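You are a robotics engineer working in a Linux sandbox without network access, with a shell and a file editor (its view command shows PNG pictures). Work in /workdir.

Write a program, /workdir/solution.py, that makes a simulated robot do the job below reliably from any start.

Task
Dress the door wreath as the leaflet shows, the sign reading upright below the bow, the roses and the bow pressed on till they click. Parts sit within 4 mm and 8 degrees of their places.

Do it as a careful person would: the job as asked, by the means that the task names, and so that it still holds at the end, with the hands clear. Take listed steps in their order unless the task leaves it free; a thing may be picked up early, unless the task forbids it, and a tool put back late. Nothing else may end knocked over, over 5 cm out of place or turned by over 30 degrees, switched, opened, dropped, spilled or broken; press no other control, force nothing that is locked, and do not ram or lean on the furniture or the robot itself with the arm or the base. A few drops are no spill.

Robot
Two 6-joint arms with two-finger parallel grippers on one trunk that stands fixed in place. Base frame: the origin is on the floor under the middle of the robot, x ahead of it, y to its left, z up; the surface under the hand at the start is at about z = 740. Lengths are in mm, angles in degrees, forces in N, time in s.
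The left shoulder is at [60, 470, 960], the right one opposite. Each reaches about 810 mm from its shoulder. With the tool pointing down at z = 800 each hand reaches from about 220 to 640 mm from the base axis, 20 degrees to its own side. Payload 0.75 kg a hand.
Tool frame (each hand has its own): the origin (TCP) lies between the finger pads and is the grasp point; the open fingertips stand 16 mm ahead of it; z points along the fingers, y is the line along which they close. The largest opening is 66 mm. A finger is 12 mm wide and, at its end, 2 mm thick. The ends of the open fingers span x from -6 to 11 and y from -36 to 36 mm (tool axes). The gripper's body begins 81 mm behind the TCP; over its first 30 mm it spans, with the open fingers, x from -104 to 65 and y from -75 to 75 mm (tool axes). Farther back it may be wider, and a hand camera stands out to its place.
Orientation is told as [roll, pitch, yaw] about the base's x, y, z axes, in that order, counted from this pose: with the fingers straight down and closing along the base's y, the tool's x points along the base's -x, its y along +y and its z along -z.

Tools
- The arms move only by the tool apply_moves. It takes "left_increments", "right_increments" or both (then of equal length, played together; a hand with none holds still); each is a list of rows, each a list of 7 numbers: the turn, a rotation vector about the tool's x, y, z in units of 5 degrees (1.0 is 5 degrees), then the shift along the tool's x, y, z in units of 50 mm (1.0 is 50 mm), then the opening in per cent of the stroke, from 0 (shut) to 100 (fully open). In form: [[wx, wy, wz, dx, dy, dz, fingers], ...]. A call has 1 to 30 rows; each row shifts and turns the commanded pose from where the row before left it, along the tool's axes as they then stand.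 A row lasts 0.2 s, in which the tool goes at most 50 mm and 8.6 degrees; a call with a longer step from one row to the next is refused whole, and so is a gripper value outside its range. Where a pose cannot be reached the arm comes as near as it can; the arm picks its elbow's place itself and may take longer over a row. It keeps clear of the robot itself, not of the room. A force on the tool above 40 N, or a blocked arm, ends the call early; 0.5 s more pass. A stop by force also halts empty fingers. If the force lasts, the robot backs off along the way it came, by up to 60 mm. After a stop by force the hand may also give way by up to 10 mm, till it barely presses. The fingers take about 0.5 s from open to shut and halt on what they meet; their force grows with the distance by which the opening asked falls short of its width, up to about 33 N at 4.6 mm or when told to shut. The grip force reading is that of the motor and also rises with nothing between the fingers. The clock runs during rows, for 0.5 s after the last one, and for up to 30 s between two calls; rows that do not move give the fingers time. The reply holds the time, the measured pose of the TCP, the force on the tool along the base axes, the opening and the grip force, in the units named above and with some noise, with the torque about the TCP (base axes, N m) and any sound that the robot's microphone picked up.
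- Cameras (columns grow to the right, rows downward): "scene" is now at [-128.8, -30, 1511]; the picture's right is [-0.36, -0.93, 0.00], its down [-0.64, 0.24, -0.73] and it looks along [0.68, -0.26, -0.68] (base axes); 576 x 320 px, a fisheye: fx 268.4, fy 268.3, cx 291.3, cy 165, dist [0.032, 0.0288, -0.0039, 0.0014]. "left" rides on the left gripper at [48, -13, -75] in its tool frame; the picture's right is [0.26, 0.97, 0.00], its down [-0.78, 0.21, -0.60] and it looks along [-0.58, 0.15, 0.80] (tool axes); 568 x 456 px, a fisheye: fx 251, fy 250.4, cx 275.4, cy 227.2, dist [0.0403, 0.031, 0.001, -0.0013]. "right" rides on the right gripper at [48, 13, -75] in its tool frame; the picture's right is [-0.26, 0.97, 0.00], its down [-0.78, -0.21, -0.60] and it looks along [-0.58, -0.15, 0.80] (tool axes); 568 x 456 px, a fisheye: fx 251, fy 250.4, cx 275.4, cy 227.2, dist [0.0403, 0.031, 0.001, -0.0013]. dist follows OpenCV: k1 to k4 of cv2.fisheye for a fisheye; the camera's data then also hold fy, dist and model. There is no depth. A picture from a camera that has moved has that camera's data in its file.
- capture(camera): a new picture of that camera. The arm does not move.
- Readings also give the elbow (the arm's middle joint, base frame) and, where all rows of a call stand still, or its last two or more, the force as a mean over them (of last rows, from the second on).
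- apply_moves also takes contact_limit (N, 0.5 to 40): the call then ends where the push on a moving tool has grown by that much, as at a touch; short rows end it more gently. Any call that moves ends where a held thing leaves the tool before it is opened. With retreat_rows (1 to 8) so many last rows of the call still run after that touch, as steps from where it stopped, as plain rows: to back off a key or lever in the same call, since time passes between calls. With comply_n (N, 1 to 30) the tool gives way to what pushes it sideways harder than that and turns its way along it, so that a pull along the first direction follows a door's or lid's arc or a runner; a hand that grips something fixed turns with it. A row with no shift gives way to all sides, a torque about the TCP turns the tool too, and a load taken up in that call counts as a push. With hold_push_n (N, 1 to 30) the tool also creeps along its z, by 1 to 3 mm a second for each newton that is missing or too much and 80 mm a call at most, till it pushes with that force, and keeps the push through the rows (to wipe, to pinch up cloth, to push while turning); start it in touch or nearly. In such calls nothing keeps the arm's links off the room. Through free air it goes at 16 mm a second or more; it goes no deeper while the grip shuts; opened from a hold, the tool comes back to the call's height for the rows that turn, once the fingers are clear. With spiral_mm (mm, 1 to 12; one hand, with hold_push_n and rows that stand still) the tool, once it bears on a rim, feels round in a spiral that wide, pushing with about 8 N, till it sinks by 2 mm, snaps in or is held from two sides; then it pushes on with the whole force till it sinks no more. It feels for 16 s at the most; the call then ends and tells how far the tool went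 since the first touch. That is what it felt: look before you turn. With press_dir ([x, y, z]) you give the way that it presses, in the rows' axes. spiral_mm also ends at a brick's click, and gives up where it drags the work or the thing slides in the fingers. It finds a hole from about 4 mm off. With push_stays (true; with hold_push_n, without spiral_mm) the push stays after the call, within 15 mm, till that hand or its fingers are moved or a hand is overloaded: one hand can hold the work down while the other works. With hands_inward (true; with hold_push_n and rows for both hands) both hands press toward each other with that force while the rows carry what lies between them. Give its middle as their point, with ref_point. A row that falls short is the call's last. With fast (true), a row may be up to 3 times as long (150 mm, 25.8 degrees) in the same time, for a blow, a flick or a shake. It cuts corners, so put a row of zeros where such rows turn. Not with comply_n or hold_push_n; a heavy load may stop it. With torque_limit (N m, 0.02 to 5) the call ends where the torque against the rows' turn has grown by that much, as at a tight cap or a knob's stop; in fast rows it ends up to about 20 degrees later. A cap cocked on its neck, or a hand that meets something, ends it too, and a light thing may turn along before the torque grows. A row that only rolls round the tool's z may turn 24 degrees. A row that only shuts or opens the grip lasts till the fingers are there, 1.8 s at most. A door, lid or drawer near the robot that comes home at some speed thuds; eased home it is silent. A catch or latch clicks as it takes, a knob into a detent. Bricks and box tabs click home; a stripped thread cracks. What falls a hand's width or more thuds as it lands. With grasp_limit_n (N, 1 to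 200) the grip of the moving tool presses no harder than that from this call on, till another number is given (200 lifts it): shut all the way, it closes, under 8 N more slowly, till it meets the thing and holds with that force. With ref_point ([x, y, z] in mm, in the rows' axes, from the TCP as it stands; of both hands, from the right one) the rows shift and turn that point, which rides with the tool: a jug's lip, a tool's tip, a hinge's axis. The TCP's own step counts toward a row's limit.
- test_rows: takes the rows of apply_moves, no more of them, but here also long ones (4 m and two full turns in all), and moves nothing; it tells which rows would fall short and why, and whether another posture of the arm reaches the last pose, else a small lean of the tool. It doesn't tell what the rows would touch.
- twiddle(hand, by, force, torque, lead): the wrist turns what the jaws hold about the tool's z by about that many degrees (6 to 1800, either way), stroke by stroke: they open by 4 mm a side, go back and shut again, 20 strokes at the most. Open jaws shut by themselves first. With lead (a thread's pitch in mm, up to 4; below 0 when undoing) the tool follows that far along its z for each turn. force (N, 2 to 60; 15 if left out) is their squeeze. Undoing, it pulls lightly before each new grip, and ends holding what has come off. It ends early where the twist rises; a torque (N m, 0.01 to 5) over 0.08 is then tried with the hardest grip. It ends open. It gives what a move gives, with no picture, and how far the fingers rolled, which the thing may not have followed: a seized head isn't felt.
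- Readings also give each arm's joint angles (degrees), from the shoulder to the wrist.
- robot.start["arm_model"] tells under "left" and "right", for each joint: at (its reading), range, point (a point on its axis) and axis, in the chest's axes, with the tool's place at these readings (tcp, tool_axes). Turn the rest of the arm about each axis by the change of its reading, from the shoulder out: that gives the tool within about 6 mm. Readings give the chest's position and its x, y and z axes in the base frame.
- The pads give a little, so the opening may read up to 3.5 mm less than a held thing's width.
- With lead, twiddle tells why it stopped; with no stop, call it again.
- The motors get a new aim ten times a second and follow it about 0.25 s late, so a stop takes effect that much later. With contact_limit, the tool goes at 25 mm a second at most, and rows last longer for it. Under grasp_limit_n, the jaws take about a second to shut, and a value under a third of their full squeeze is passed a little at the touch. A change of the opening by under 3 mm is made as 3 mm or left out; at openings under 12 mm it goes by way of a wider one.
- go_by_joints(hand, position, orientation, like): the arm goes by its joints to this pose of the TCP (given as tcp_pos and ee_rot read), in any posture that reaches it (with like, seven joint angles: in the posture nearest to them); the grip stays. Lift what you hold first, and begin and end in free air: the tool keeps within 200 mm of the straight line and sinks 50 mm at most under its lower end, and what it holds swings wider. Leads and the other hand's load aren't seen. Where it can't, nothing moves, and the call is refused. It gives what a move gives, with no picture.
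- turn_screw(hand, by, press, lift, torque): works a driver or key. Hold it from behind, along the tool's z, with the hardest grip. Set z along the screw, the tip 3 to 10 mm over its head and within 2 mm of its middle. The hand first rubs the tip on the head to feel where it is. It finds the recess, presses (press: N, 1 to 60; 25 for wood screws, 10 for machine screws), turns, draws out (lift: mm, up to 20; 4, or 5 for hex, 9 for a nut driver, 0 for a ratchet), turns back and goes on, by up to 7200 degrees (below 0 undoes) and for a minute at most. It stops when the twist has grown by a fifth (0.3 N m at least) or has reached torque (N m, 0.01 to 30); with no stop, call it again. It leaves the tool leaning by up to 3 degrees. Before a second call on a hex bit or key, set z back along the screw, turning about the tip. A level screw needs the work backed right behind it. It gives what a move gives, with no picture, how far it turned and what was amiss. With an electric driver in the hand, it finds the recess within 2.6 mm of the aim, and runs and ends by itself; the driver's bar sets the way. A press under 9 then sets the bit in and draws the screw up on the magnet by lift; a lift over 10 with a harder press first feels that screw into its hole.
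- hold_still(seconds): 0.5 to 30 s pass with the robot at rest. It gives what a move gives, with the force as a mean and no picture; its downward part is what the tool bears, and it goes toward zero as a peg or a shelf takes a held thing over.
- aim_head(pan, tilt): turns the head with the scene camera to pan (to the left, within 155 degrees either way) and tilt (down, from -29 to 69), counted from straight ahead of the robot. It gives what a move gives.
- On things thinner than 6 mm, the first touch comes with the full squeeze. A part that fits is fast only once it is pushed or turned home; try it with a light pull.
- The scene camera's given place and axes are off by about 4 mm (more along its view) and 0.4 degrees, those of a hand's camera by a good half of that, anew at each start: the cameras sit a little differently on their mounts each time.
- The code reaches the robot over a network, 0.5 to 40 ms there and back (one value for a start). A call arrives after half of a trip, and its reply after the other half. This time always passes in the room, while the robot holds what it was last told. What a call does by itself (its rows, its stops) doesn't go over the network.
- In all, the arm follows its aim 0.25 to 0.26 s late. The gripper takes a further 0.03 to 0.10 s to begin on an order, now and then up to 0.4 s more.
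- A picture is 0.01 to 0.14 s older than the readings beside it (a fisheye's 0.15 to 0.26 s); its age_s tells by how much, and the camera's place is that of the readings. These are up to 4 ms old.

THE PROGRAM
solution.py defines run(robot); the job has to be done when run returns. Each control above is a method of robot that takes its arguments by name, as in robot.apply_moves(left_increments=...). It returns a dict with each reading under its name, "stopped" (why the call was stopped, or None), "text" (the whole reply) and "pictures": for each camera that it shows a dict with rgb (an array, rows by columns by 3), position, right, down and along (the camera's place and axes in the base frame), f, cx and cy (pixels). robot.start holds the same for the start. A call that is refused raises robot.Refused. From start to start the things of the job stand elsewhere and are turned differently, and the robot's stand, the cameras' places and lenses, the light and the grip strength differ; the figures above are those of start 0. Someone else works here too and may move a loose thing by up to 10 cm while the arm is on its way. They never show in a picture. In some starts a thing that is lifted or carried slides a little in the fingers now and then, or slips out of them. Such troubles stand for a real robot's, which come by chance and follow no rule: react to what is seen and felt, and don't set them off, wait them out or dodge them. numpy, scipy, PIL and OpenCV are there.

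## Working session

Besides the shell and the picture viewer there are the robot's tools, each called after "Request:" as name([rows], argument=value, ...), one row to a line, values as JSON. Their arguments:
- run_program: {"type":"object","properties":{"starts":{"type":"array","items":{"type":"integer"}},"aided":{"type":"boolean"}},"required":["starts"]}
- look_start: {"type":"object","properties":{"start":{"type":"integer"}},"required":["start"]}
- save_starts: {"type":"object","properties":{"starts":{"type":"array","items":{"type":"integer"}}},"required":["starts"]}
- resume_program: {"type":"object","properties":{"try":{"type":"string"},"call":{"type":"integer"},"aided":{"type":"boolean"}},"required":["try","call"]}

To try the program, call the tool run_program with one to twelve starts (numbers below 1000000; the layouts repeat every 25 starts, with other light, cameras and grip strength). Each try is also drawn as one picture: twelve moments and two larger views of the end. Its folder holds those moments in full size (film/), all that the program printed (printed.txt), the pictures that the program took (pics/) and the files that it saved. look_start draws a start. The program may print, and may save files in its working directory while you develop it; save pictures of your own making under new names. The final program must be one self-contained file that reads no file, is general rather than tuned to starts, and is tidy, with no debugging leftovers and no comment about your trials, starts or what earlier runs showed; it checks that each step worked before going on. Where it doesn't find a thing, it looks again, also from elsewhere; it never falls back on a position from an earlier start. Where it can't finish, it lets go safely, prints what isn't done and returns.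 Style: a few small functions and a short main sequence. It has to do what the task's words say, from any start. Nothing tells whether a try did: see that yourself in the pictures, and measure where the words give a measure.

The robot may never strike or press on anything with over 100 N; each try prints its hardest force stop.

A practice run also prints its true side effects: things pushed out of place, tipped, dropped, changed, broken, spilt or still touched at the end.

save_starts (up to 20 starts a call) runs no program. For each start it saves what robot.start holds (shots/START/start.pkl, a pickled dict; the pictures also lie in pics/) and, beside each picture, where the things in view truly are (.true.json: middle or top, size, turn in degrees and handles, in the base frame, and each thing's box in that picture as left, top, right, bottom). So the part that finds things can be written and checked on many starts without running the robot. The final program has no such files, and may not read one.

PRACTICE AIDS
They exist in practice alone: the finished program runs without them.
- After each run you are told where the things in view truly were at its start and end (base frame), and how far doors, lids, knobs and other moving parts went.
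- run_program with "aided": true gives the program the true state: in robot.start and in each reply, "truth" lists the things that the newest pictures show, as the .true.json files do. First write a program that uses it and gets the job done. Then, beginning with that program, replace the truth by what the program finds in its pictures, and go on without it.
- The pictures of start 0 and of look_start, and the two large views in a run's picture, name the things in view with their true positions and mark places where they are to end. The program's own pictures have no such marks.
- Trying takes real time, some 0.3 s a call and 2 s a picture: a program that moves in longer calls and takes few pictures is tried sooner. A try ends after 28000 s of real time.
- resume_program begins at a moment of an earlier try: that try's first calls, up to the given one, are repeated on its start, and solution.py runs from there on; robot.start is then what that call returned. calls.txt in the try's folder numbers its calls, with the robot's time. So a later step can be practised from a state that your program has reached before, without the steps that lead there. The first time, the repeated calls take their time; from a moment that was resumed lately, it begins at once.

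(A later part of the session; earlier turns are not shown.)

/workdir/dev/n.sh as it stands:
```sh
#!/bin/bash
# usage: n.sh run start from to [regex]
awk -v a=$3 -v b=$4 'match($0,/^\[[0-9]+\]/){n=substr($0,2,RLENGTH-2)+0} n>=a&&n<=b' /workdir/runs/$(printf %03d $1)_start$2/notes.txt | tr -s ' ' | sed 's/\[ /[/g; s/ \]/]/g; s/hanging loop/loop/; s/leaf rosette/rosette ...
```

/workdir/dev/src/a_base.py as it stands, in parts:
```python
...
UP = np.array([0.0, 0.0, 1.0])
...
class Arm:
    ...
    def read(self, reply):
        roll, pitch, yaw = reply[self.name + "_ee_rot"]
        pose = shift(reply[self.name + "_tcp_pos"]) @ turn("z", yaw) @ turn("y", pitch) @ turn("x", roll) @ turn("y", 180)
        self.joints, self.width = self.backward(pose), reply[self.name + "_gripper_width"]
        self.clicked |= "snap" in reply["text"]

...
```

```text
truly, at the start (base frame, mm): vine ring middle [490.0, 30.0, 772.0], turned -90.0 degrees; leaf rosette middle [640.0, 388.0, 754.0], turned 120.0 degrees; leaf rosette middle [638.0, 245.0, 754.0], turned 99.0 degrees; leaf rosette middle [503.0, 362.0, 754.0], turned -40.0 degrees; leaf rosette middle [504.0, 244.0, 754.0], turned -15.0 degrees; welcome sign middle [380.0, 295.0, 761.0], turned -90.0 degrees; hanging loop middle [612.0, -170.0, 754.0], turned -90.0 degrees; red rose head middle [343.0, -170.0, 771.0], turned 90.0 degrees; red rose head middle [402.0, -406.0, 762.0], turned 89.0 degrees; red rose head middle [331.0, -318.0, 771.0], turned 75.0 degrees; red rose head middle [455.0, -228.0, 771.0], turned -13.0 degrees; white rose head middle [548.0, -330.0, 769.0], turned -108.0 degrees; white rose head middle [503.0, -138.0, 769.0], turned 54.0 degrees; white rose head middle [447.0, -330.0, 769.0],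 turned -90.0 degrees; gold bow middle [654.0, -273.0, 763.0], turned -58.0 degrees; wreath board middle [495.0, 30.0, 749.0], turned -90.0 degrees
truly, at the end (base frame, mm): vine ring middle [430.0, 23.0, 772.0], turned -92.0 degrees; leaf rosette middle [506.0, 94.0, 780.0], turned 52.0 degrees; leaf rosette middle [501.0, -47.0, 780.0], turned 52.0 degrees; leaf rosette middle [358.0, 95.0, 780.0], turned -166.0 degrees; leaf rosette middle [361.0, -47.0, 780.0], turned -23.0 degrees; welcome sign middle [431.0, 23.0, 777.0], turned -92.0 degrees; hanging loop middle [575.0, 7.0, 766.0], turned -81.0 degrees; red rose head middle [504.0, 91.0, 808.0], turned 75.0 degrees; red rose head middle [357.0, -45.0, 808.0], turned 126.0 degrees; red rose head middle [362.0, 96.0, 808.0], turned 18.0 degrees; red rose head middle [499.0, -50.0, 808.0], turned -19.0 degrees; white rose head middle [427.0, -77.0, 808.0], turned -121.0 degrees; white rose head middle [434.0, 123.0, 807.0], turned 2.0 degrees; white rose head middle [331.0, 26.0, 807.0], turned -81.0 degrees; gold bow middle [654.0, -273.0, 763.0], turned -58.0 degrees; wreath board middle [495.0, 30.0, 749.0], turned -90.0 degrees
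390 dropped the leaf rosette
614 dropped the sign
743 dropped the hanging loop
838 no loose hanging loop is in sight
920 no loose hanging loop is in sight
1002 no loose hanging loop is in sight
1084 no loose hanging loop is in sight
1281 dropped the red rose
1864 dropped the white rose
2049 no loose white rose is in sight
2173 the white rose is out of reach
2257 the white rose is out of reach
2343 the white rose is out of reach
2457 no loose hanging loop is in sight
2539 no loose hanging loop is in sight
2621 no loose hanging loop is in sight
2718 no loose hanging loop is in sight
2815 no loose hanging loop is in sight
2821 the bow did not get to its peg
2949 no loose hanging loop is in sight
3031 no loose hanging loop is in sight
3113 no loose hanging loop is in sight
3195 no loose hanging loop is in sight
58, in travel
    self.follow([self.solve(self.raised(self.tool(q), SAFE - 10)) for q in path])
    ~~~~~~~~~~~^^^^^^^^^^^^^^^^^^^^^^^^^^^^^^^^^^^^^^^^^^^^^^^^^^^^^^^^^^^^^^^^^^
  File "solution.py", line 198, in follow
    self.send(commands, pace)
    ~~~~~~~~~^^^^^^^^^^^^^^^^
  File "solution.py", line 184, in send
    reply = self.robot.apply_moves(**{self.name + "_increments": rows[first:first + 30]}, **options)
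  File "solution.py", line 1772, in call
    assert STATE['n']<KEEP.get('limit',2700),'too many calls'
           ^^^^^^^^^^^^^^^^^^^^^^^^^^^^^^^^^
AssertionError: too many calls

start 83: the program ran to its end; ended at 4713 s after 3200 calls; force stops 0; side effects: none; picture: runs/051_start83/film.png
truly, at the start (base frame, mm): vine ring middle [490.0, 38.0, 772.0], turned -87.0 degrees; leaf rosette middle [651.0, 393.0, 754.0], turned -180.0 degrees; leaf rosette middle [646.0, 262.0, 754.0], turned -2.0 degrees; leaf rosette middle [477.0, 391.0, 754.0], turned 81.0 degrees; leaf rosette middle [535.0, 283.0, 754.0], turned -178.0 degrees; welcome sign middle [368.0, 298.0, 761.0], turned -87.0 degrees; hanging loop middle [611.0, -139.0, 754.0], turned 125.0 degrees; red rose head middle [341.0, -150.0, 771.0], turned 173.0 degrees; red rose head middle [432.0, -421.0, 762.0], turned 161.0 degrees; red rose head middle [338.0, -474.0, 762.0], turned -106.0 degrees; red rose head middle [552.0, -274.0, 771.0], turned -88.0 degrees; white rose head middle [342.0, -256.0, 769.0], turned 67.0 degrees; white rose head middle [502.0, -168.0, 769.0], turned -21.0 degrees; white rose head middle [412.0, -242.0, 769.0], turned 92.0 degrees; gold bow middle [655.0, -304.0, 763.0], turned 74.0 degrees; wreath board middle [495.0, 38.0, 749.0], turned -87.0 degrees
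truly, at the end (base frame, mm): vine ring middle [419.0, 41.0, 772.0], turned -86.0 degrees; leaf rosette middle [481.0, 114.0, 780.0], turned -159.0 degrees; leaf rosette middle [499.0, -25.0, 780.0], turned -14.0 degrees; leaf rosette middle [346.0, 110.0, 780.0], turned 55.0 degrees; leaf rosette middle [351.0, -32.0, 780.0], turned 130.0 degrees; welcome sign middle [420.0, 41.0, 777.0], turned -86.0 degrees; hanging loop middle [550.0, 30.0, 769.0], turned -83.0 degrees; red rose head middle [485.0, 116.0, 808.0], turned -121.0 degrees; red rose head middle [495.0, -25.0, 808.0], turned -67.0 degrees; red rose head middle [344.0, 107.0, 808.0], turned 68.0 degrees; red rose head middle [381.0, 28.0, 779.0], turned 125.0 degrees; white rose head middle [426.0, -59.0, 807.0], turned -170.0 degrees; white rose head middle [412.0, 141.0, 807.0], turned 68.0 degrees; white rose head middle [320.0, 34.0, 807.0], turned 134.0 degrees; gold bow middle [655.0, -304.0, 763.0], turned 74.0 degrees; folded pink t-shirt middle [495.0, 575.0, 771.0], turned -89.0 degrees
222 dropped the leaf rosette
645 dropped the sign
816 dropped the hanging loop
911 no loose hanging loop is in sight
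993 no loose hanging loop is in sight
1089 no loose hanging loop is in sight
1187 no loose hanging loop is in sight
1349 dropped the red rose
1449 something is in the way of the right hand
1790 something is in the way of the right hand
1845 the red rose is out of reach
1901 the red rose is out of reach
1955 the red rose is out of reach
2009 the red rose is out of reach
2140 dropped the white rose
2446 no loose hanging loop is in sight
2528 no loose hanging loop is in sight
2610 no loose hanging loop is in sight
2692 no loose hanging loop is in sight
2774 no loose hanging loop is in sight
2780 the bow did not get to its peg
2895 no loose hanging loop is in sight
2977 no loose hanging loop is in sight
3059 no loose hanging loop is in sight
3141 no loose hanging loop is in sight
ion.py", line 804, in survey_views
    return views_of(arm, [(middle + [x, -arm.side * y, 0], 0, tilt) for x, y, tilt in stops], 290, sight=(-0.12, 0, 1))
  File "solution.py", line 795, in views_of
    views.append(arm.look())
                 ~~~~~~~~^^
  File "solution.py", line 276, in look
    picture = self.robot.capture(camera=self.name)["pictures"][self.name]
              ~~~~~~~~~~~~~~~~~~^^^^^^^^^^^^^^^^^^
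  File "solution.py", line 1772, in call
    assert STATE['n']<KEEP.get('limit',2700),'too many calls'
           ^^^^^^^^^^^^^^^^^^^^^^^^^^^^^^^^^
AssertionError: too many calls

start 85: the program ran to its end; ended at 4857 s after 3200 calls; force stops 0; side effects: none; picture: runs/051_start85/film.png
truly, at the start (base frame, mm): vine ring middle [490.0, -20.0, 772.0], turned -90.0 degrees; leaf rosette middle [667.0, 330.0, 754.0], turned -45.0 degrees; leaf rosette middle [617.0, 191.0, 754.0], turned -65.0 degrees; leaf rosette middle [525.0, 341.0, 754.0], turned 14.0 degrees; leaf rosette middle [504.0, 194.0, 754.0], turned -15.0 degrees; welcome sign middle [380.0, 245.0, 761.0], turned -90.0 degrees; hanging loop middle [612.0, -220.0, 754.0], turned -90.0 degrees; red rose head middle [325.0, -141.0, 771.0], turned -179.0 degrees; red rose head middle [372.0, -472.0, 762.0], turned -29.0 degrees; red rose head middle [365.0, -380.0, 771.0], turned -90.0 degrees; red rose head middle [539.0, -331.0, 771.0], turned -7.0 degrees; white rose head middle [343.0, -241.0, 769.0], turned -148.0 degrees; white rose head middle [514.0, -204.0, 769.0], turned -173.0 degrees; white rose head middle [472.0, -472.0, 760.0], turned 89.0 degrees; gold bow middle [662.0, -395.0, 763.0], turned -99.0 degrees; wreath board middle [495.0, -20.0, 749.0], turned -90.0 degrees
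truly, at the end (base frame, mm): vine ring middle [431.0, -25.0, 772.0], turned -97.0 degrees; leaf rosette middle [365.0, 52.0, 780.0], turned -170.0 degrees; leaf rosette middle [489.0, -104.0, 780.0], turned -170.0 degrees; leaf rosette middle [510.0, 32.0, 781.0], turned -91.0 degrees; leaf rosette middle [352.0, -91.0, 780.0], turned -96.0 degrees; welcome sign middle [467.0, 70.0, 777.0], turned -108.0 degrees; hanging loop middle [578.0, -50.0, 765.0], turned -91.0 degrees; red rose head middle [509.0, 37.0, 808.0], turned -80.0 degrees; red rose head middle [353.0, -87.0, 808.0], turned 39.0 degrees; red rose head middle [493.0, -104.0, 808.0], turned 36.0 degrees; red rose head middle [369.0, 53.0, 808.0], turned -19.0 degrees; white rose head middle [332.0, -14.0, 807.0], turned -124.0 degrees; white rose head middle [443.0, 74.0, 807.0], turned 117.0 degrees; white rose head middle [420.0, -125.0, 808.0], turned 96.0 degrees; gold bow middle [662.0, -395.0, 763.0], turned -99.0 degrees; wreath board middle [495.0, -20.0, 749.0], turned -90.0 degrees
378 dropped the leaf rosette
438 the leaf rosette is no longer where it was
819 dropped the sign
993 no loose sign is in sight
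1132 no loose sign is in sight
1258 the sign is out of reach
1344 the sign is out of reach
1406 dropped the hanging loop
1500 no loose hanging loop is in sight
1582 no loose hanging loop is in sight
1664 no loose hanging loop is in sight
1746 no loose hanging loop is in sight
2091 dropped the red rose
2352 dropped the white rose
2482 the white rose is out of reach
2594 the white rose is out of reach
2695 the white rose is out of reach
2796 the white rose is out of reach
2910 no loose hanging loop is in sight
2992 no loose hanging loop is in sight
3074 no loose hanging loop is in sight
3156 no loose hanging loop is in sight
58, in travel
    self.follow([self.solve(self.raised(self.tool(q), SAFE - 10)) for q in path])
    ~~~~~~~~~~~^^^^^^^^^^^^^^^^^^^^^^^^^^^^^^^^^^^^^^^^^^^^^^^^^^^^^^^^^^^^^^^^^^
  File "solution.py", line 198, in follow
    self.send(commands, pace)
    ~~~~~~~~~^^^^^^^^^^^^^^^^
  File "solution.py", line 184, in send
    reply = self.robot.apply_moves(**{self.name + "_increments": rows[first:first + 30]}, **options)
  File "solution.py", line 1772, in call
    assert STATE['n']<KEEP.get('limit',2700),'too many calls'
           ^^^^^^^^^^^^^^^^^^^^^^^^^^^^^^^^^
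AssertionError: too many calls

start 89: the program ran to its end; ended at 2652 s after 1924 calls; force stops 0; side effects: none; picture: runs/051_start89/film.png
truly, at the start (base frame, mm): vine ring middle [490.0, 30.0, 772.0], turned -90.0 degrees; leaf rosette middle [667.0, 363.0, 754.0], turned -141.0 degrees; leaf rosette middle [644.0, 236.0, 754.0], turned 135.0 degrees; leaf rosette middle [503.0, 362.0, 754.0], turned -40.0 degrees; leaf rosette middle [504.0, 244.0, 754.0], turned -15.0 degrees; welcome sign middle [380.0, 295.0, 761.0], turned -90.0 degrees; hanging loop middle [612.0, -170.0, 754.0], turned -90.0 degrees; red rose head middle [325.0, 25.0, 771.0], turned 0.0 degrees; red rose head middle [450.0, -311.0, 771.0], turned -54.0 degrees; red rose head middle [325.0, -331.0, 771.0], turned 99.0 degrees; red rose head middle [580.0, -445.0, 762.0], turned -128.0 degrees; white rose head middle [365.0, -219.0, 769.0], turned 114.0 degrees; white rose head middle [527.0, -153.0, 769.0], turned -1.0 degrees; white rose head middle [420.0, -422.0, 760.0], turned 9.0 degrees; gold bow middle [666.0, -346.0, 763.0], turned -180.0 degrees; wreath board middle [495.0, 30.0, 749.0], turned -90.0 degrees
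truly, at the end (base frame, mm): vine ring middle [440.0, 8.0, 772.0], turned -104.0 degrees; leaf rosette middle [529.0, 63.0, 780.0], turned 40.0 degrees; leaf rosette middle [491.0, -73.0, 780.0], turned 114.0 degrees; leaf rosette middle [387.0, 89.0, 780.0], turned -106.0 degrees; leaf rosette middle [359.0, -46.0, 780.0], turned -31.0 degrees; welcome sign middle [441.0, 9.0, 777.0], turned -104.0 degrees; hanging loop middle [569.0, -23.0, 779.0], turned -104.0 degrees; red rose head middle [526.0, 60.0, 808.0], turned 49.0 degrees; red rose head middle [388.0, 93.0, 808.0], turned -91.0 degrees; red rose head middle [493.0, -77.0, 808.0], turned 8.0 degrees; red rose head middle [355.0, -44.0, 808.0], turned -55.0 degrees; white rose head middle [343.0, 32.0, 807.0], turned 83.0 degrees; white rose head middle [464.0, 105.0, 807.0], turned -51.0 degrees; white rose head middle [417.0, -89.0, 807.0], turned -86.0 degrees; gold bow middle [525.0, -13.0, 800.0], turned -103.0 degrees; folded pink t-shirt middle [495.0, 575.0, 771.0], turned -89.0 degrees
255 dropped the leaf rosette
638 dropped the sign
775 dropped the hanging loop
857 something is in the way of the right hand
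1269 dropped the red rose
1654 dropped the white rose
1776 dropped the bow
The wreath is dressed.

start 91: the program ran to its end; ended at 4846 s after 3200 calls; force stops 1, the hardest at 42 N; side effects: none; picture: runs/051_start91/film.png
truly, at the start (base frame, mm): vine ring middle [440.0, 130.0, 772.0], turned -90.0 degrees; leaf rosette middle [730.0, 396.0, 745.0], turned 110.0 degrees; leaf rosette middle [596.0, 350.0, 754.0], turned -61.0 degrees; leaf rosette middle [451.0, 477.0, 754.0], turned 63.0 degrees; leaf rosette middle [454.0, 344.0, 754.0], turned -15.0 degrees; welcome sign middle [330.0, 395.0, 761.0], turned -90.0 degrees; hanging loop middle [554.0, -62.0, 754.0], turned 48.0 degrees; red rose head middle [322.0, -39.0, 771.0], turned 107.0 degrees; red rose head middle [400.0, -145.0, 771.0], turned -90.0 degrees; red rose head middle [301.0, -329.0, 762.0], turned 106.0 degrees; red rose head middle [479.0, -342.0, 762.0], turned -3.0 degrees; white rose head middle [315.0, -145.0, 769.0], turned -90.0 degrees; white rose head middle [456.0, -38.0, 769.0], turned 105.0 degrees; white rose head middle [388.0, -221.0, 769.0], turned -85.0 degrees; gold bow middle [592.0, -201.0, 763.0], turned -100.0 degrees; wreath board middle [445.0, 130.0, 749.0], turned -90.0 degrees
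truly, at the end (base frame, mm): vine ring middle [367.0, 90.0, 772.0], turned -91.0 degrees; leaf rosette middle [442.0, 158.0, 780.0], turned -18.0 degrees; leaf rosette middle [437.0, 14.0, 780.0], turned -88.0 degrees; leaf rosette middle [300.0, 164.0, 780.0], turned 54.0 degrees; leaf rosette middle [299.0, 18.0, 780.0], turned -16.0 degrees; welcome sign middle [366.0, 89.0, 777.0], turned -91.0 degrees; hanging loop middle [517.0, 36.0, 754.0], turned -90.0 degrees; red rose head middle [439.0, 159.0, 808.0], turned -165.0 degrees; red rose head middle [296.0, 20.0, 808.0], turned -54.0 degrees; red rose head middle [297.0, 161.0, 808.0], turned -86.0 degrees; red rose head middle [437.0, 18.0, 808.0], turned 100.0 degrees; white rose head middle [267.0, 91.0, 807.0], turned -104.0 degrees; white rose head middle [388.0, 146.0, 801.0], turned 143.0 degrees; white rose head middle [368.0, 190.0, 807.0], turned -165.0 degrees; gold bow middle [592.0, -201.0, 763.0], turned -100.0 degrees; folded pink t-shirt middle [445.0, 675.0, 771.0], turned -89.0 degrees
300 dropped the leaf rosette
635 dropped the sign
859 dropped the hanging loop
985 no loose hanging loop is in sight
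1097 no loose hanging loop is in sight
1209 no loose hanging loop is in sight
1321 no loose hanging loop is in sight
1462 dropped the red rose
1722 something is in the way of the left hand
1974 no loose red rose is in sight
2131 no loose red rose is in sight
2288 no loose red rose is in sight
2515 dropped the white rose
2912 the white rose is out of reach
2997 the white rose is out of reach
3081 the white rose is out of reach
3165 the white rose is out of reach
58, in travel
    self.follow([self.solve(self.raised(self.tool(q), SAFE - 10)) for q in path])
    ~~~~~~~~~~~^^^^^^^^^^^^^^^^^^^^^^^^^^^^^^^^^^^^^^^^^^^^^^^^^^^^^^^^^^^^^^^^^^
  File "solution.py", line 198, in follow
    self.send(commands, pace)
    ~~~~~~~~~^^^^^^^^^^^^^^^^
  File "solution.py", line 184, in send
    reply = self.robot.apply_moves(**{self.name + "_increments": rows[first:first + 30]}, **options)
  File "solution.py", line 1772, in call
    assert STATE['n']<KEEP.get('limit',2700),'too many calls'
           ^^^^^^^^^^^^^^^^^^^^^^^^^^^^^^^^^
AssertionError: too many calls

start 75: the program ran to its end; ended at 4136 s after 2751 calls; force stops 1, the hardest at 40 N; side effects: wr white3 is still touched; wr bow is still touched; picture: runs/051_start75/film.png
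truly, at the start (base frame, mm): vine ring middle [490.0, -70.0, 772.0], turned -90.0 degrees; leaf rosette middle [638.0, 267.0, 754.0], turned 117.0 degrees; leaf rosette middle [617.0, 142.0, 754.0], turned -65.0 degrees; leaf rosette middle [496.0, 292.0, 754.0], turned 13.0 degrees; leaf rosette middle [504.0, 144.0, 754.0], turned -15.0 degrees; welcome sign middle [380.0, 195.0, 761.0], turned -90.0 degrees; hanging loop middle [612.0, -270.0, 754.0], turned -90.0 degrees; red rose head middle [365.0, -260.0, 771.0], turned -90.0 degrees; red rose head middle [412.0, -381.0, 771.0], turned 167.0 degrees; red rose head middle [587.0, -456.0, 771.0], turned -92.0 degrees; red rose head middle [511.0, -536.0, 762.0], turned -33.0 degrees; white rose head middle [526.0, -352.0, 769.0], turned -52.0 degrees; white rose head middle [437.0, -257.0, 769.0], turned -11.0 degrees; white rose head middle [399.0, -524.0, 760.0], turned 123.0 degrees; gold bow middle [665.0, -381.0, 763.0], turned 179.0 degrees; wreath board middle [495.0, -70.0, 749.0], turned -90.0 degrees
truly, at the end (base frame, mm): vine ring middle [376.0, -515.0, 946.0], turned -63.0 degrees; leaf rosette middle [404.0, -422.0, 985.0], turned 80.0 degrees; leaf rosette middle [469.0, -554.0, 965.0], turned -47.0 degrees; leaf rosette middle [283.0, -480.0, 944.0], turned 32.0 degrees; leaf rosette middle [341.0, -610.0, 923.0], turned -139.0 degrees; welcome sign middle [373.0, -515.0, 951.0], turned -63.0 degrees; hanging loop middle [471.0, -448.0, 992.0], turned -22.0 degrees; red rose head middle [398.0, -433.0, 1010.0], turned 40.0 degrees; red rose head middle [403.0, -37.0, 771.0], turned 133.0 degrees; red rose head middle [462.0, -558.0, 991.0], turned -27.0 degrees; red rose head middle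 [275.0, -489.0, 969.0], turned 75.0 degrees; white rose head middle [324.0, -435.0, 993.0], turned -66.0 degrees; white rose head middle [282.0, -563.0, 950.0], turned 147.0 degrees; white rose head middle [414.0, -611.0, 966.0], turned -148.0 degrees; gold bow middle [446.0, -487.0, 998.0], turned -62.0 degrees; folded pink t-shirt middle [495.0, 476.0, 771.0], turned -89.0 degrees
249 dropped the leaf rosette
303 the left arm stopped short: stopped in row 8 (left hand): the held thing left the tool; the commanded pose is now the measured one
738 dropped the sign
768 the fingers did not close on the sign as they should
940 dropped the hanging loop
1024 the fingers did not close on the hanging loop as they should
1070 the hanging loop is no longer where it was
1309 dropped the red rose
1626 the red rose is out of reach
1718 the red rose is out of reach
1810 the red rose is out of reach
1902 the red rose is out of reach
2011 the red rose is out of reach
2072 dropped the white rose
2415 dropped the bow
2609 the fingers did not close on the leaf as they should
2641 the leaf rosette is not seen at its place
2677 the leaf rosette is not seen at its place
2686 the right arm stopped short: stopped in row 5 (right hand): the arm was blocked (hand on something outside); the commanded pose is now the measured one
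2708 the right arm stopped short: stopped in row 4 (right hand): the force on the tool passed its limit at 40 N (the readings are from after the stop); the commanded pose is now the measured one
2744 the leaf rosette is not seen at its place
Not done: the leaf rosette on the top right peg (the leaf rosette is not seen at its place).
Not done: the leaf rosette on the bottom left peg (the right arm stopped short: stopped in row 5 (right hand): the arm was blocked (hand on something outside); the commanded pose is now the measured one).
Not done: the leaf rosette on the top left peg (the leaf rosette is not seen at its place).
Not done: the red rose on the bottom right peg (the red rose is out of reach).

start 93: the program ran to its end; ended at 4615 s after 3031 calls; force stops 0; side effects: none; picture: runs/051_start93/film.png
truly, at the start (base frame, mm): vine ring middle [490.0, -70.0, 772.0], turned -90.0 degrees; leaf rosette middle [731.0, 309.0, 745.0], turned 63.0 degrees; leaf rosette middle [617.0, 141.0, 754.0], turned -65.0 degrees; leaf rosette middle [503.0, 262.0, 754.0], turned -40.0 degrees; leaf rosette middle [504.0, 144.0, 754.0], turned -15.0 degrees; welcome sign middle [380.0, 195.0, 761.0], turned -90.0 degrees; hanging loop middle [612.0, -270.0, 754.0], turned -90.0 degrees; red rose head middle [321.0, -199.0, 771.0], turned -10.0 degrees; red rose head middle [443.0, -373.0, 771.0], turned 23.0 degrees; red rose head middle [332.0, -490.0, 759.0], turned 113.0 degrees; red rose head middle [528.0, -543.0, 762.0], turned 159.0 degrees; white rose head middle [365.0, -345.0, 769.0], turned -90.0 degrees; white rose head middle [507.0, -247.0, 769.0], turned -105.0 degrees; white rose head middle [418.0, -452.0, 769.0], turned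 -30.0 degrees; gold bow middle [647.0, -458.0, 763.0], turned -36.0 degrees; wreath board middle [495.0, -70.0, 749.0], turned -90.0 degrees
truly, at the end (base frame, mm): vine ring middle [415.0, -50.0, 772.0], turned -91.0 degrees; leaf rosette middle [490.0, 18.0, 780.0], turned -23.0 degrees; leaf rosette middle [485.0, -125.0, 780.0], turned -89.0 degrees; leaf rosette middle [345.0, 17.0, 780.0], turned -93.0 degrees; leaf rosette middle [343.0, -124.0, 780.0], turned -91.0 degrees; welcome sign middle [415.0, -50.0, 777.0], turned -90.0 degrees; hanging loop middle [547.0, -50.0, 779.0], turned -87.0 degrees; red rose head middle [460.0, -47.0, 775.0], turned 58.0 degrees; red rose head middle [486.0, 20.0, 808.0], turned -29.0 degrees; red rose head middle [345.0, 21.0, 808.0], turned -99.0 degrees; red rose head middle [485.0, -122.0, 808.0], turned -96.0 degrees; white rose head middle [367.0, -63.0, 766.0], turned -131.0 degrees; white rose head middle [416.0, 50.0, 807.0], turned -162.0 degrees; white rose head middle [414.0, -150.0, 807.0], turned -1.0 degrees; gold bow middle [502.0, -52.0, 800.0], turned -89.0 degrees; folded pink t-shirt middle [495.0, 475.0, 771.0], turned -89.0 degrees
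248 dropped the leaf rosette
721 dropped the sign
843 dropped the hanging loop
964 no loose hanging loop is in sight
1142 dropped the red rose
1327 the red rose is out of reach
1504 the red rose is out of reach
1637 the red rose is out of reach
1691 the red rose is out of reach
1745 the red rose is out of reach
1800 the red rose is out of reach
1854 the red rose is out of reach
1986 dropped the white rose
2099 the white rose would not go onto its peg
2225 the white rose would not go onto its peg
2353 the white rose would not go onto its peg
2417 something is in the way of the right hand
2688 dropped the bow
Not done: the red rose on the bottom right peg (the red rose is out of reach).
Not done: the white rose on the bottom peg (something is in the way of the right hand).

start 96: the program ran to its end; ended at 4871 s after 3200 calls; force stops 0; side effects: none; picture: runs/051_start96/film.png
truly, at the start (base frame, mm): vine ring middle [422.0, 10.0, 772.0], turned 179.0 degrees; leaf rosette middle [633.0, 397.0, 754.0], turned -112.0 degrees; leaf rosette middle [636.0, 224.0, 754.0], turned 160.0 degrees; leaf rosette middle [501.0, 398.0, 754.0], turned -154.0 degrees; leaf rosette middle [504.0, 244.0, 754.0], turned -15.0 degrees; welcome sign middle [380.0, 295.0, 761.0], turned -90.0 degrees; hanging loop middle [626.0, 100.0, 754.0], turned -36.0 degrees; red rose head middle [382.0, -167.0, 771.0], turned 0.0 degrees; red rose head middle [450.0, -245.0, 771.0], turned -90.0 degrees; red rose head middle [322.0, -422.0, 762.0], turned -6.0 degrees; red rose head middle [547.0, -198.0, 771.0], turned 108.0 degrees; white rose head middle [331.0, -255.0, 769.0], turned 62.0 degrees; white rose head middle [450.0, -160.0, 769.0], turned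 -90.0 degrees; white rose head middle [493.0, -425.0, 760.0], turned 127.0 degrees; gold bow middle [633.0, -316.0, 763.0], turned -54.0 degrees; wreath board middle [495.0, 30.0, 749.0], turned -90.0 degrees
truly, at the end (base frame, mm): vine ring middle [454.0, 34.0, 772.0], turned -89.0 degrees; leaf rosette middle [520.0, 105.0, 780.0], turned -159.0 degrees; leaf rosette middle [524.0, -32.0, 780.0], turned 126.0 degrees; leaf rosette middle [378.0, 102.0, 780.0], turned -159.0 degrees; leaf rosette middle [385.0, -42.0, 780.0], turned -89.0 degrees; welcome sign middle [454.0, 34.0, 777.0], turned -89.0 degrees; hanging loop middle [597.0, 50.0, 766.0], turned -88.0 degrees; red rose head middle [504.0, 39.0, 779.0], turned -91.0 degrees; red rose head middle [523.0, 106.0, 808.0], turned -144.0 degrees; red rose head middle [526.0, -35.0, 808.0], turned 142.0 degrees; red rose head middle [382.0, 103.0, 808.0], turned 96.0 degrees; white rose head middle [452.0, 134.0, 807.0], turned -25.0 degrees; white rose head middle [472.0, 26.0, 795.0], turned -172.0 degrees; white rose head middle [354.0, 32.0, 807.0], turned -115.0 degrees; gold bow middle [633.0, -316.0, 763.0], turned -54.0 degrees; folded pink t-shirt middle [495.0, 575.0, 771.0], turned -89.0 degrees
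258 dropped the leaf rosette
710 dropped the sign
837 dropped the hanging loop
941 no loose hanging loop is in sight
1034 no loose hanging loop is in sight
1127 no loose hanging loop is in sight
1209 no loose hanging loop is in sight
1285 dropped the red rose
1400 the red rose is out of reach
1546 the red rose is out of reach
1687 the red rose is out of reach
1829 the red rose is out of reach
1883 the red rose is out of reach
1937 the red rose is out of reach
1991 the red rose is out of reach
2045 the red rose is out of reach
2109 dropped the white rose
2471 no loose white rose is in sight
2636 no loose white rose is in sight
2783 no loose white rose is in sight
2944 no loose white rose is in sight
3107 no loose white rose is in sight
 + [x, -arm.side * y, 0], 0, tilt) for x, y, tilt in stops], 290, sight=(-0.12, 0, 1))
  File "solution.py", line 795, in views_of
    views.append(arm.look())
                 ~~~~~~~~^^
  File "solution.py", line 275, in look
    self.send([], rest=1)
    ~~~~~~~~~^^^^^^^^^^^^
  File "solution.py", line 184, in send
    reply = self.robot.apply_moves(**{self.name + "_increments": rows[first:first + 30]}, **options)
  File "solution.py", line 1772, in call
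    assert STATE['n']<KEEP.get('limit',2700),'too many calls'
           ^^^^^^^^^^^^^^^^^^^^^^^^^^^^^^^^^
AssertionError: too many calls

start 81: the program ran to its end; ended at 5506 s after 3200 calls; force stops 0; side effects: wr leaves1 on the floor; picture: runs/051_start81/film.png
truly, at the start (base frame, mm): vine ring middle [440.0, 80.0, 772.0], turned -90.0 degrees; leaf rosette middle [565.0, 411.0, 754.0], turned -90.0 degrees; leaf rosette middle [591.0, 298.0, 754.0], turned 119.0 degrees; leaf rosette middle [453.0, 412.0, 754.0], turned -40.0 degrees; leaf rosette middle [454.0, 294.0, 754.0], turned -15.0 degrees; welcome sign middle [330.0, 345.0, 761.0], turned -90.0 degrees; hanging loop middle [562.0, -120.0, 754.0], turned -90.0 degrees; red rose head middle [619.0, -24.0, 771.0], turned 59.0 degrees; red rose head middle [400.0, -195.0, 771.0], turned -90.0 degrees; red rose head middle [301.0, -263.0, 771.0], turned 124.0 degrees; red rose head middle [541.0, -340.0, 759.0], turned -6.0 degrees; white rose head middle [286.0, -398.0, 760.0], turned 97.0 degrees; white rose head middle [463.0, -117.0, 769.0], turned 155.0 degrees; white rose head middle [395.0, -366.0, 760.0], turned -16.0 degrees; gold bow middle [667.0, -282.0, 754.0], turned -167.0 degrees; wreath board middle [445.0, 80.0, 749.0], turned -90.0 degrees
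truly, at the end (base frame, mm): vine ring middle [376.0, 30.0, 772.0], turned -74.0 degrees; leaf rosette middle [461.0, -15.0, 780.0], turned 146.0 degrees; leaf rosette middle [290.0, 74.0, 780.0], turned -73.0 degrees; leaf rosette middle [332.0, -56.0, 780.0], turned 19.0 degrees; welcome sign middle [401.0, 308.0, 751.0], turned -84.0 degrees; hanging loop middle [536.0, 13.0, 754.0], turned -68.0 degrees; red rose head middle [619.0, -24.0, 771.0], turned 59.0 degrees; red rose head middle [400.0, -195.0, 771.0], turned -90.0 degrees; red rose head middle [301.0, -263.0, 771.0], turned 124.0 degrees; red rose head middle [541.0, -340.0, 759.0], turned -6.0 degrees; white rose head middle [286.0, -398.0, 760.0], turned 97.0 degrees; white rose head middle [463.0, -117.0, 769.0], turned 155.0 degrees; white rose head middle [395.0, -366.0, 760.0], turned -16.0 degrees; gold bow middle [667.0, -282.0, 754.0], turned -167.0 degrees; folded pink t-shirt middle [445.0, 625.0, 771.0], turned -89.0 degrees; folded pink t-shirt middle [455.0, 629.0, 750.0], turned -91.0 degrees
390 dropped the leaf rosette
676 the leaf rosette does not lie as it should
976 the leaf rosette would not go onto its peg
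1203 no loose leaf rosette is in sight
1331 no loose leaf rosette is in sight
1469 no loose leaf rosette is in sight
1594 no loose leaf rosette is in sight
1741 no loose leaf rosette is in sight
1805 dropped the sign
1890 the sign is out of reach
2067 no loose sign is in sight
2214 no loose sign is in sight
2361 no loose sign is in sight
2407 the hanging loop is no longer where it was
2468 dropped the hanging loop
2541 the hanging loop is out of reach
2580 the hanging loop is out of reach
2619 the hanging loop is out of reach
2795 no loose leaf rosette is in sight
2924 no loose leaf rosette is in sight
3062 no loose leaf rosette is in sight
3187 no loose leaf rosette is in sight
58, in travel
    self.follow([self.solve(self.raised(self.tool(q), SAFE - 10)) for q in path])
    ~~~~~~~~~~~^^^^^^^^^^^^^^^^^^^^^^^^^^^^^^^^^^^^^^^^^^^^^^^^^^^^^^^^^^^^^^^^^^
  File "solution.py", line 198, in follow
    self.send(commands, pace)
    ~~~~~~~~~^^^^^^^^^^^^^^^^
  File "solution.py", line 184, in send
    reply = self.robot.apply_moves(**{self.name + "_increments": rows[first:first + 30]}, **options)
  File "solution.py", line 1772, in call
    assert STATE['n']<KEEP.get('limit',2700),'too many calls'
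           ^^^^^^^^^^^^^^^^^^^^^^^^^^^^^^^^^
AssertionError: too many calls
```

```bash
cd /workdir; cat > tmp/drops.py <<'E'
import glob,re,sys,ast,numpy as np
rows=[]
for d in sorted(glob.glob(f'/workdir/runs/{int(sys.argv[1]):03d}_start*')):
    L=open(d+'/notes.txt').read().split('\n')
    for i,l in enumerate(L):
        m=re.match(r'\[(\d+)\] DROP ([a-z ]+) from \[([^\]]*)\] (.*)',l)
        if m:
            p=np.array(m[3].split(),float); c=ast.literal_eval(m[4])
            c=[x for x in c if not (abs(np.hypot(*x[0][:2])-100)<6 and x[1]<3 and x[0][2]>0)]
            c=min(c,key=lambda x:np.hypot(*(np.array(x[0][:2])-p[:2]))) if c else None
            gave=[x for x in L[i:] if 'GAVE UP '+m[2] in x]
            rows.append((m[2],d[-2:],m[1],p[:2].round().tolist(),c,round(np.hypot(*c[0][:2])) if c else None,'FAIL '+gave[0][-40:] if gave else ''))
for r in sorted(rows): print(*r)
E
python3 tmp/drops.py 51
```

```text
bow 75 2415 [138.0, -40.0] ([131.0, -48.0, 3.0], 37) 140 
bow 79 2295 [118.0, -43.0] ([191.0, -47.0, -12.0], 179) 197 
bow 89 1776 [146.0, -40.0] ([142.0, -38.0, -3.0], 29) 147 
bow 93 2688 [107.0, -66.0] ([169.0, -91.0, -12.0], 179) 192 
hanging loop 75 940 [127.0, -46.0] ([167.0, -53.0, -21.0], 1) 175 
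hanging loop 76 977 [145.0, -121.0] ([168.0, -140.0, -19.0], 1) 219 
hanging loop 78 841 [122.0, -58.0] ([156.0, -52.0, -20.0], 1) 164 FAIL op (0,) the hanging loop is out of reach
hanging loop 79 979 [100.0, -2.0] ([136.0, -4.0, 2.0], 9) 136 
hanging loop 81 2468 [114.0, -64.0] ([149.0, -65.0, -21.0], 1) 163 FAIL op (0,) the hanging loop is out of reach
hanging loop 82 743 [102.0, -11.0] ([142.0, -14.0, -8.0], 23) 143 FAIL p (0,) no loose hanging loop is in sight
hanging loop 83 816 [91.0, -15.0] ([126.0, -12.0, -5.0], 25) 127 FAIL p (0,) no loose hanging loop is in sight
hanging loop 85 1406 [108.0, -11.0] ([145.0, -8.0, -9.0], 21) 145 FAIL p (0,) no loose hanging loop is in sight
hanging loop 89 775 [162.0, -100.0] ([200.0, -95.0, -21.0], 1) 221 
hanging loop 91 859 [83.0, -71.0] ([139.0, -73.0, -5.0], 28) 157 FAIL p (0,) no loose hanging loop is in sight
hanging loop 93 843 [118.0, -31.0] ([155.0, -37.0, -10.0], 16) 159 
hanging loop 96 837 [106.0, 9.0] ([134.0, 19.0, -10.0], 23) 135 FAIL p (0,) no loose hanging loop is in sight
leaf rosette 75 249 [42.0, 115.0] ([58.0, 116.0, -8.0], 27) 130 FAIL he leaf rosette is not seen at its place
leaf rosette 76 419 [-19.0, -12.0] ([-26.0, -29.0, -21.0], 0) 39 
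leaf rosette 78 342 [99.0, -1.0] ([171.0, 355.0, -20.0], 0) 394 
leaf rosette 79 532 [161.0, 202.0] ([172.0, 198.0, -21.0], 0) 262 
leaf rosette 81 390 [-66.0, 69.0] ([214.0, 370.0, -22.0], 0) 427 FAIL e (1,) no loose leaf rosette is in sight
leaf rosette 82 390 [-25.0, 111.0] ([-26.0, 118.0, -3.0], 35) 121 
leaf rosette 83 222 [18.0, 8.0] ([6.0, 16.0, -22.0], 0) 17 
leaf rosette 85 378 [-54.0, 80.0] ([-53.0, 85.0, 12.0], 29) 100 
leaf rosette 89 255 [15.0, 33.0] ([21.0, 33.0, -14.0], 15) 39 
leaf rosette 91 300 [93.0, -45.0] ([96.0, -59.0, 6.0], 0) 113 
leaf rosette 93 248 [52.0, 113.0] ([57.0, 111.0, -3.0], 28) 125 
leaf rosette 96 258 [12.0, 24.0] ([7.0, 25.0, -22.0], 0) 26 
red rose 75 1309 [-38.0, 43.0] ([-39.0, -27.0, -4.0], 180) 47 FAIL d rose (5,) the red rose is out of reach
red rose 76 1193 [-16.0, -9.0] ([-62.0, -14.0, 5.0], 107) 64 FAIL d rose (5,) the red rose is out of reach
red rose 78 1363 [-14.0, -110.0] ([-30.0, -194.0, -4.0], 180) 196 
red rose 79 1531 [78.0, -105.0] ([82.0, -185.0, -4.0], 180) 202 
red rose 82 1281 [16.0, -63.0] ([-16.0, -178.0, -6.0], 51) 179 
red rose 83 1349 [-33.0, 36.0] ([-48.0, -7.0, 5.0], 117) 49 FAIL d rose (5,) the red rose is out of reach
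red rose 85 2091 [32.0, -307.0] ([26.0, -306.0, -4.0], 0) 307 
red rose 89 1269 [74.0, -68.0] ([251.0, -408.0, -15.0], 0) 479 
red rose 91 1462 [12.0, -42.0] ([6.0, -72.0, 23.0], 50) 72 
red rose 93 1142 [69.0, 62.0] ([42.0, -17.0, 4.0], 108) 45 FAIL d rose (5,) the red rose is out of reach
red rose 96 1285 [21.0, -54.0] ([48.0, 11.0, 5.0], 147) 49 FAIL d rose (5,) the red rose is out of reach
sign 75 738 [5.0, -1.0] ([10.0, -6.0, 14.0], 8) 12 
sign 76 826 [12.0, 138.0] ([8.0, 137.0, -5.0], 10) 137 
sign 78 651 [2.0, 38.0] ([-6.0, 43.0, 8.0], 16) 43 
sign 79 657 [9.0, 86.0] ([23.0, 78.0, 1.0], 12) 81 
sign 81 1805 [62.0, 264.0] ([107.0, 258.0, -24.0], 180) 279 FAIL UP sign (2, 6) no loose sign is in sight
sign 82 614 [-9.0, 180.0] ([-24.0, 177.0, -6.0], 10) 179 
sign 83 645 [8.0, 20.0] ([3.0, 29.0, 14.0], 7) 29 
sign 85 819 [1.0, 97.0] ([11.0, 101.0, 15.0], 42) 102 FAIL  UP sign (2, 6) the sign is out of reach
sign 89 638 [8.0, 36.0] ([12.0, 37.0, 0.0], 19) 39 
sign 91 635 [2.0, 8.0] ([22.0, 11.0, 6.0], 10) 25 
sign 93 721 [2.0, -1.0] ([-1.0, -5.0, 2.0], 0) 5 
sign 96 710 [10.0, 121.0] ([10.0, 133.0, 2.0], 22) 133 
white rose 75 2072 [42.0, -110.0] ([58.0, -178.0, -1.0], 160) 187 
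white rose 76 1810 [66.0, -58.0] ([23.0, -216.0, -3.0], 90) 217 
white rose 78 1603 [44.0, 22.0] ([55.0, 2.0, -8.0], 56) 55 FAIL rose (6,) the white rose is out of reach
white rose 79 1906 [-18.0, -162.0] ([-42.0, -172.0, -9.0], 55) 177 
white rose 82 1864 [6.0, -101.0] None None FAIL rose (6,) the white rose is out of reach
white rose 83 2140 [-63.0, -78.0] ([-57.0, -145.0, -5.0], 180) 156 
white rose 85 2352 [6.0, -98.0] None None FAIL rose (6,) the white rose is out of reach
white rose 89 1654 [38.0, -144.0] ([36.0, -147.0, -6.0], 0) 151 
white rose 91 2515 [17.0, 69.0] ([25.0, 63.0, 27.0], 12) 68 
white rose 93 1986 [-87.0, -9.0] ([-50.0, -28.0, -8.0], 56) 57 FAIL omething is in the way of the right hand
white rose 96 2109 [34.0, 10.0] ([13.0, -5.0, 20.0], 46) 14 FAIL ose (6,) no loose white rose is in sight
```

```bash
cd /workdir; W=180 dev/n.sh 51 75 2545 2690 | grep -v "^\[[0-9]*\] ring" | head -40; echo; W=180 dev/n.sh 51 81 380 1070 | grep -v "^\[[0-9]*\] \(ring\|note\|in_hand\|goal\)" | head -90
```

```text
[2548] grab wire 5.9 [-0.5 1.3 -0.3] [34.4 60.5 44.9 5.6 55.5 -28.2]
[2569] check loop 0.46 [0.7 0.4 0.7] 3.3 3.4 ringerr [-9.2 6.5] 0.9 parterr [-8.4 7.2 4.2] T 2 yaw 1 #351
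[2584] check rosette 0.55 [0.4 -0.5 0.2] 0.2 -1.4 ringerr [-8.3 6.4] -0.3 parterr [-7.2 5.7 -0.2] T 0 yaw 0 #355
[2599] check rosette 0.52 [0.8 0.3 -0.8] 0.2 19.7 ringerr [-9.5 6.5] 0.8 parterr [-6.7 6.8 -0.2] T 0 yaw 1 #359
[2599] take hold leaf [0 0 0] right 3 7.07
[2609] grab leaf 31.5 [0.3 1.3 -0.3] [42.9 43.2 76.1 -14.7 59.1 83.6]
[2609] TROUBLE the fingers did not close on the leaf as they should
[2630] check rosette 0.11 [0.9 2.5 9.3] 2.8 3.5 ringerr [1.5 113.5] 10.8 parterr [-20.1 -9.7 -51] T 2 yaw -24 #364
[2641] check rosette 0.08 [0.1 0.2 0.3] 0.1 12.0 ringerr [49.5 437.5] 12.8 parterr [83.3 266 -188.1] T 3 yaw -20 #368
[2641] TROUBLE the rosette is not seen at its place
[2647] GAVE UP rosette (7,) the leaf rosette is not seen at its place
[2661] check rosette 0.07 [-1.6 -0.4 1.6] 2.9 24.1 ringerr [46.5 435.5] 11.8 parterr [-46.6 418.2 -180.5] T 7 yaw -9 #372
[2677] check rosette 0.11 [0.7 -2.5 -0.4] 2.6 -22.7 ringerr [113.5 -28.5] -12.2 parterr [-12.2 -27.6 -51.5] T 16 yaw 3 #376
[2677] TROUBLE the rosette is not seen at its place
[2686] >> [] stopped in row 5 (right hand): the arm was blocked (hand on something outside); the commanded pose is now the measured one
[2686] TROUBLE the right arm stopped short: stopped in row 5 (right hand): the arm was blocked (hand on something outside); the commanded pose is now the measured one

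[390] DROP rosette from [-65.6 68.9 118] [([214.0, 370.0, -22.0], 0), ([70.0, -69.0, 5.0], 0), ([-67.0, 67.0, 6.0], 0), ([-66.0, -71.0, 6.0], 0)]
[390] TROUBLE dropped the rosette
[396] reach rosette (3,) left [1.5921451933929296, 1.3930102353343672]
[423] inspect rosette 0.3 [300.9 93.8 774] 0 4 parterr [-2.9 -0.4 -1] T 0 yaw 1 #43
[438] inspect rosette 0.49 [558.3 417.2 750.3] 0 -143 parterr [-6.7 2 1.3] T 0 yaw 1 #46
[438] plan rosette 1 left 2.1
[445] last look rosette 0.5 [-1.1 -0.4 1.4] parterr [-7.8 1.6 2.7] T 0 yaw 1 #47
[448] grab rosette 14.6 [0.6 0.3 -0.7] [6.9 44.9 77.1 -2.6 56.9 44]
[467] hover [-0.2 -0.3 25.4] [58 31 93 -3 56 26] TRUE [-0.8 0.7 24] tilt 1 yaw 1
[468] sink 1.27
[469] slide [0.6 -1.2 11.6]
[470] slide [-0.5 -2 11.7]
[471] slide [-3.2 -2.7 11.6]
[487] check rosette 0.4 [-1.1 0.6 10.6] 0.1 2.5 ringerr [-1.9 0.8] 1.2 parterr [-2.8 -0.4 -0.6] T 0 yaw 1 #55
[487] plan rosette 1 left 2.2
[494] last look rosette 0.45 [-1.2 -0 0.9] parterr [-4 -0.4 0.3] T 0 yaw 1 #56
[501] grab rosette 14.8 [-0.3 -0 -0.1] [56.1 36.7 86 3.5 64.8 33.2]
[513] hover [-0.1 0 26] [55 34 89 6 64 28] TRUE [-2.5 0.8 25] tilt 1 yaw 1
[514] sink 0.01
[515] slide [0.6 0 11.1]
[516] slide [-0.8 0 11.5]
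[517] slide [-2.9 -0.3 11.3]
[533] check rosette 0.42 [-1.2 1.1 10.6] 0.5 6.7 ringerr [-1.1 0.6] 0.7 parterr [-2.6 -1.2 -1] T 0 yaw 0 #64
[533] plan rosette 1 left 2.5
[540] last look rosette 0.46 [-0.9 0.1 0.8] parterr [-3.6 -1.1 -0.2] T 0 yaw 1 #65
[549] grab rosette 14.0 [-0.3 0.1 0.7] [56.8 38.4 83.6 5.3 69.8 28.4]
[564] hover [-0.1 -0.3 24.9] [57 38 81 3 74 20] TRUE [2.7 -0.1 26] tilt 0 yaw -3
[565] sink -0.81
[566] slide [-1.5 0.3 9.8]
[567] slide [-4.5 -0.5 9.9]
[568] slide [-6.9 -0.9 10]
[584] check rosette 0.41 [-0.3 1.3 9.2] 0.4 5.9 ringerr [-1.9 0.1] 0.4 parterr [-3.1 -1.4 -1.1] T 0 yaw 0 #73
[584] plan rosette 1 right 2.3
[592] last look rosette 0.41 [0.5 0.2 1.3] parterr [-2.6 -1.3 0.2] T 0 yaw 0 #74
[595] grab rosette 14.6 [1.1 -0.2 -1.3] [61.4 50.2 62.4 26.3 54 -64]
[613] hover [0.4 0.4 26.7] [62 47 66 24 50 -57] TRUE [0.5 -0.8 25] tilt 0 yaw 1
[614] sink 0.61
[615] slide [0.5 5.9 11.8]
[616] slide [0.7 5.4 11.9]
[617] slide [0.2 5 11.8]
[633] check rosette 0.42 [-1.3 -0.9 10.2] 0.1 3.3 ringerr [-1.6 0.3] 0.7 parterr [-2.8 -0.7 -0.3] T 0 yaw 0 #82
[633] plan rosette 1 left 2.4
[641] last look rosette 0.41 [0 -0.1 0.2] parterr [-2.8 -0.7 -0.1] T 0 yaw 0 #83
[648] grab rosette 13.9 [-0.5 0.4 -1.3] [50 28.8 104.5 31.3 47.4 -102.5]
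[666] hover [-0.1 -0.4 26] [50 27 105 31 48 -100] TRUE [1.6 -0.4 25] tilt 0 yaw 0
[667] sink -0.07
[668] slide [-0.6 0.3 11.1]
[669] slide [-4.4 1.3 11.2]
[670] slide [-7.2 1.6 11.3]
[676] TROUBLE the rosette does not lie as it should
[692] check rosette 0.4 [1.4 1.6 6.2] 0.6 3.5 ringerr [-1.9 -0.4] 1.3 parterr [-3.4 -0.9 -0.3] T 0 yaw 1 #91
[692] plan rosette 1 left 2.0
[699] last look rosette 0.42 [0.5 0 -0] parterr [-2.8 -0.9 -0.3] T 0 yaw 1 #92
[703] grab rosette 13.9 [0.1 -0.4 -1.3] [49.4 28 106.1 32.4 44.9 -101.1]
[718] hover [-0.5 0.3 24.7] [49 27 104 30 49 -103] TRUE [1.6 0.2 24] tilt 1 yaw 0
[719] sink 1.1
[720] slide [0.9 -1.3 11.2]
[721] slide [-0.7 -1.7 11.2]
[722] slide [-10.8 -4 11.3]
[738] check rosette 0.21 [-4.3 -5.1 -1.2] 10.0 14.4 ringerr [3.1 -3.2] -4.1 parterr [3.8 -3.2 -2.2] T 0 yaw -6 #100
[749] check rosette 0.33 [1.4 0.7 5.4] 11.0 15.6 ringerr [-2.2 0.4] 0.6 parterr [-2.3 -0.9 -5.2] T 0 yaw 1 #103
[749] plan rosette 1 left 2.6
[757] last look rosette 0.42 [-0.7 -0.6 4.1] parterr [-3 -1.5 -1.2] T 0 yaw 1 #104
[757] settle 0 [-0.6 -1.2 -6.1]
[762] grab rosette 14.8 [-0.7 -1.1 -0] [46.8 32.6 101.1 38.7 56.4 -118.7]
[788] hover [-0.3 0.2 27] [47 35 93 32 68 -127] TRUE [1.5 0.6 27] tilt 0 yaw 0
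[789] sink 0.62
[790] slide [-0.2 -1.2 10.7]
[791] slide [-1.8 -2.4 11]
[792] slide [-4.8 -3.4 10.6]
[808] check rosette 0.39 [1.3 -0.3 10.1] 0.4 -6.2 ringerr [-1.9 -0.1] 0.6 parterr [-2.4 -0.8 -1.2] T 0 yaw 0 #117
[808] plan rosette 1 left 2.6
[815] last look rosette 0.38 [-1.5 0.1 1.4] parterr [-3.9 -0.7 0.2] T 0 yaw 0 #118
[819] grab rosette 14.9 [-0.8 -0.1 0.7] [57.7 36.3 87.4 7.6 66.1 38.1]
[844] hover [0.3 0.3 25.5] [58 34 89 9 68 52] TRUE [-9.2 1.7 26] tilt 1 yaw 7
[845] sink 5.9
[864] hover [-0.4 -0.3 26.1] [58 34 88 9 68 52] TRUE [-11.2 -0.3 27] tilt 1 yaw 7
[865] sink 3.72
[866] slide [-3.4 -3.1 8.6]
[867] slide [2.8 -5.4 4]
[868] slide [3.2 -3.5 3]
[883] check rosette 0.3 [1 0 1.1] 9.3 6.0 ringerr [-2.2 1.1] 0.8 parterr [-1.7 -0.2 7.8] T 9 yaw 1 #140
[894] check rosette 0.36 [0.8 -0.5 1.5] 9.1 5.9 ringerr [-2.1 1] 0.7 parterr [-1.7 -0.6 8.8] T 9 yaw 1 #143
[894] plan rosette 1 left 2.7
[902] last look rosette 0.28 [-1.3 -0.3 0.3] parterr [-2.9 -0.9 9.1] T 9 yaw 1 #144
[905] >> ['heard: thud'] None
[909] grab rosette 13.9 [0.2 -0.3 -0.3] [58.6 34.9 91 2.4 56.5 55.5]
[930] hover [0.7 -0.3 26.8] [56 35 87 11 65 49] TRUE [-9.1 0.4 18] tilt 9 yaw 6
[931] sink 9.2
[954] hover [-0.6 0 26.4] [56 35 87 11 66 50] TRUE [-10.3 0.9 21] tilt 7 yaw 5
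```

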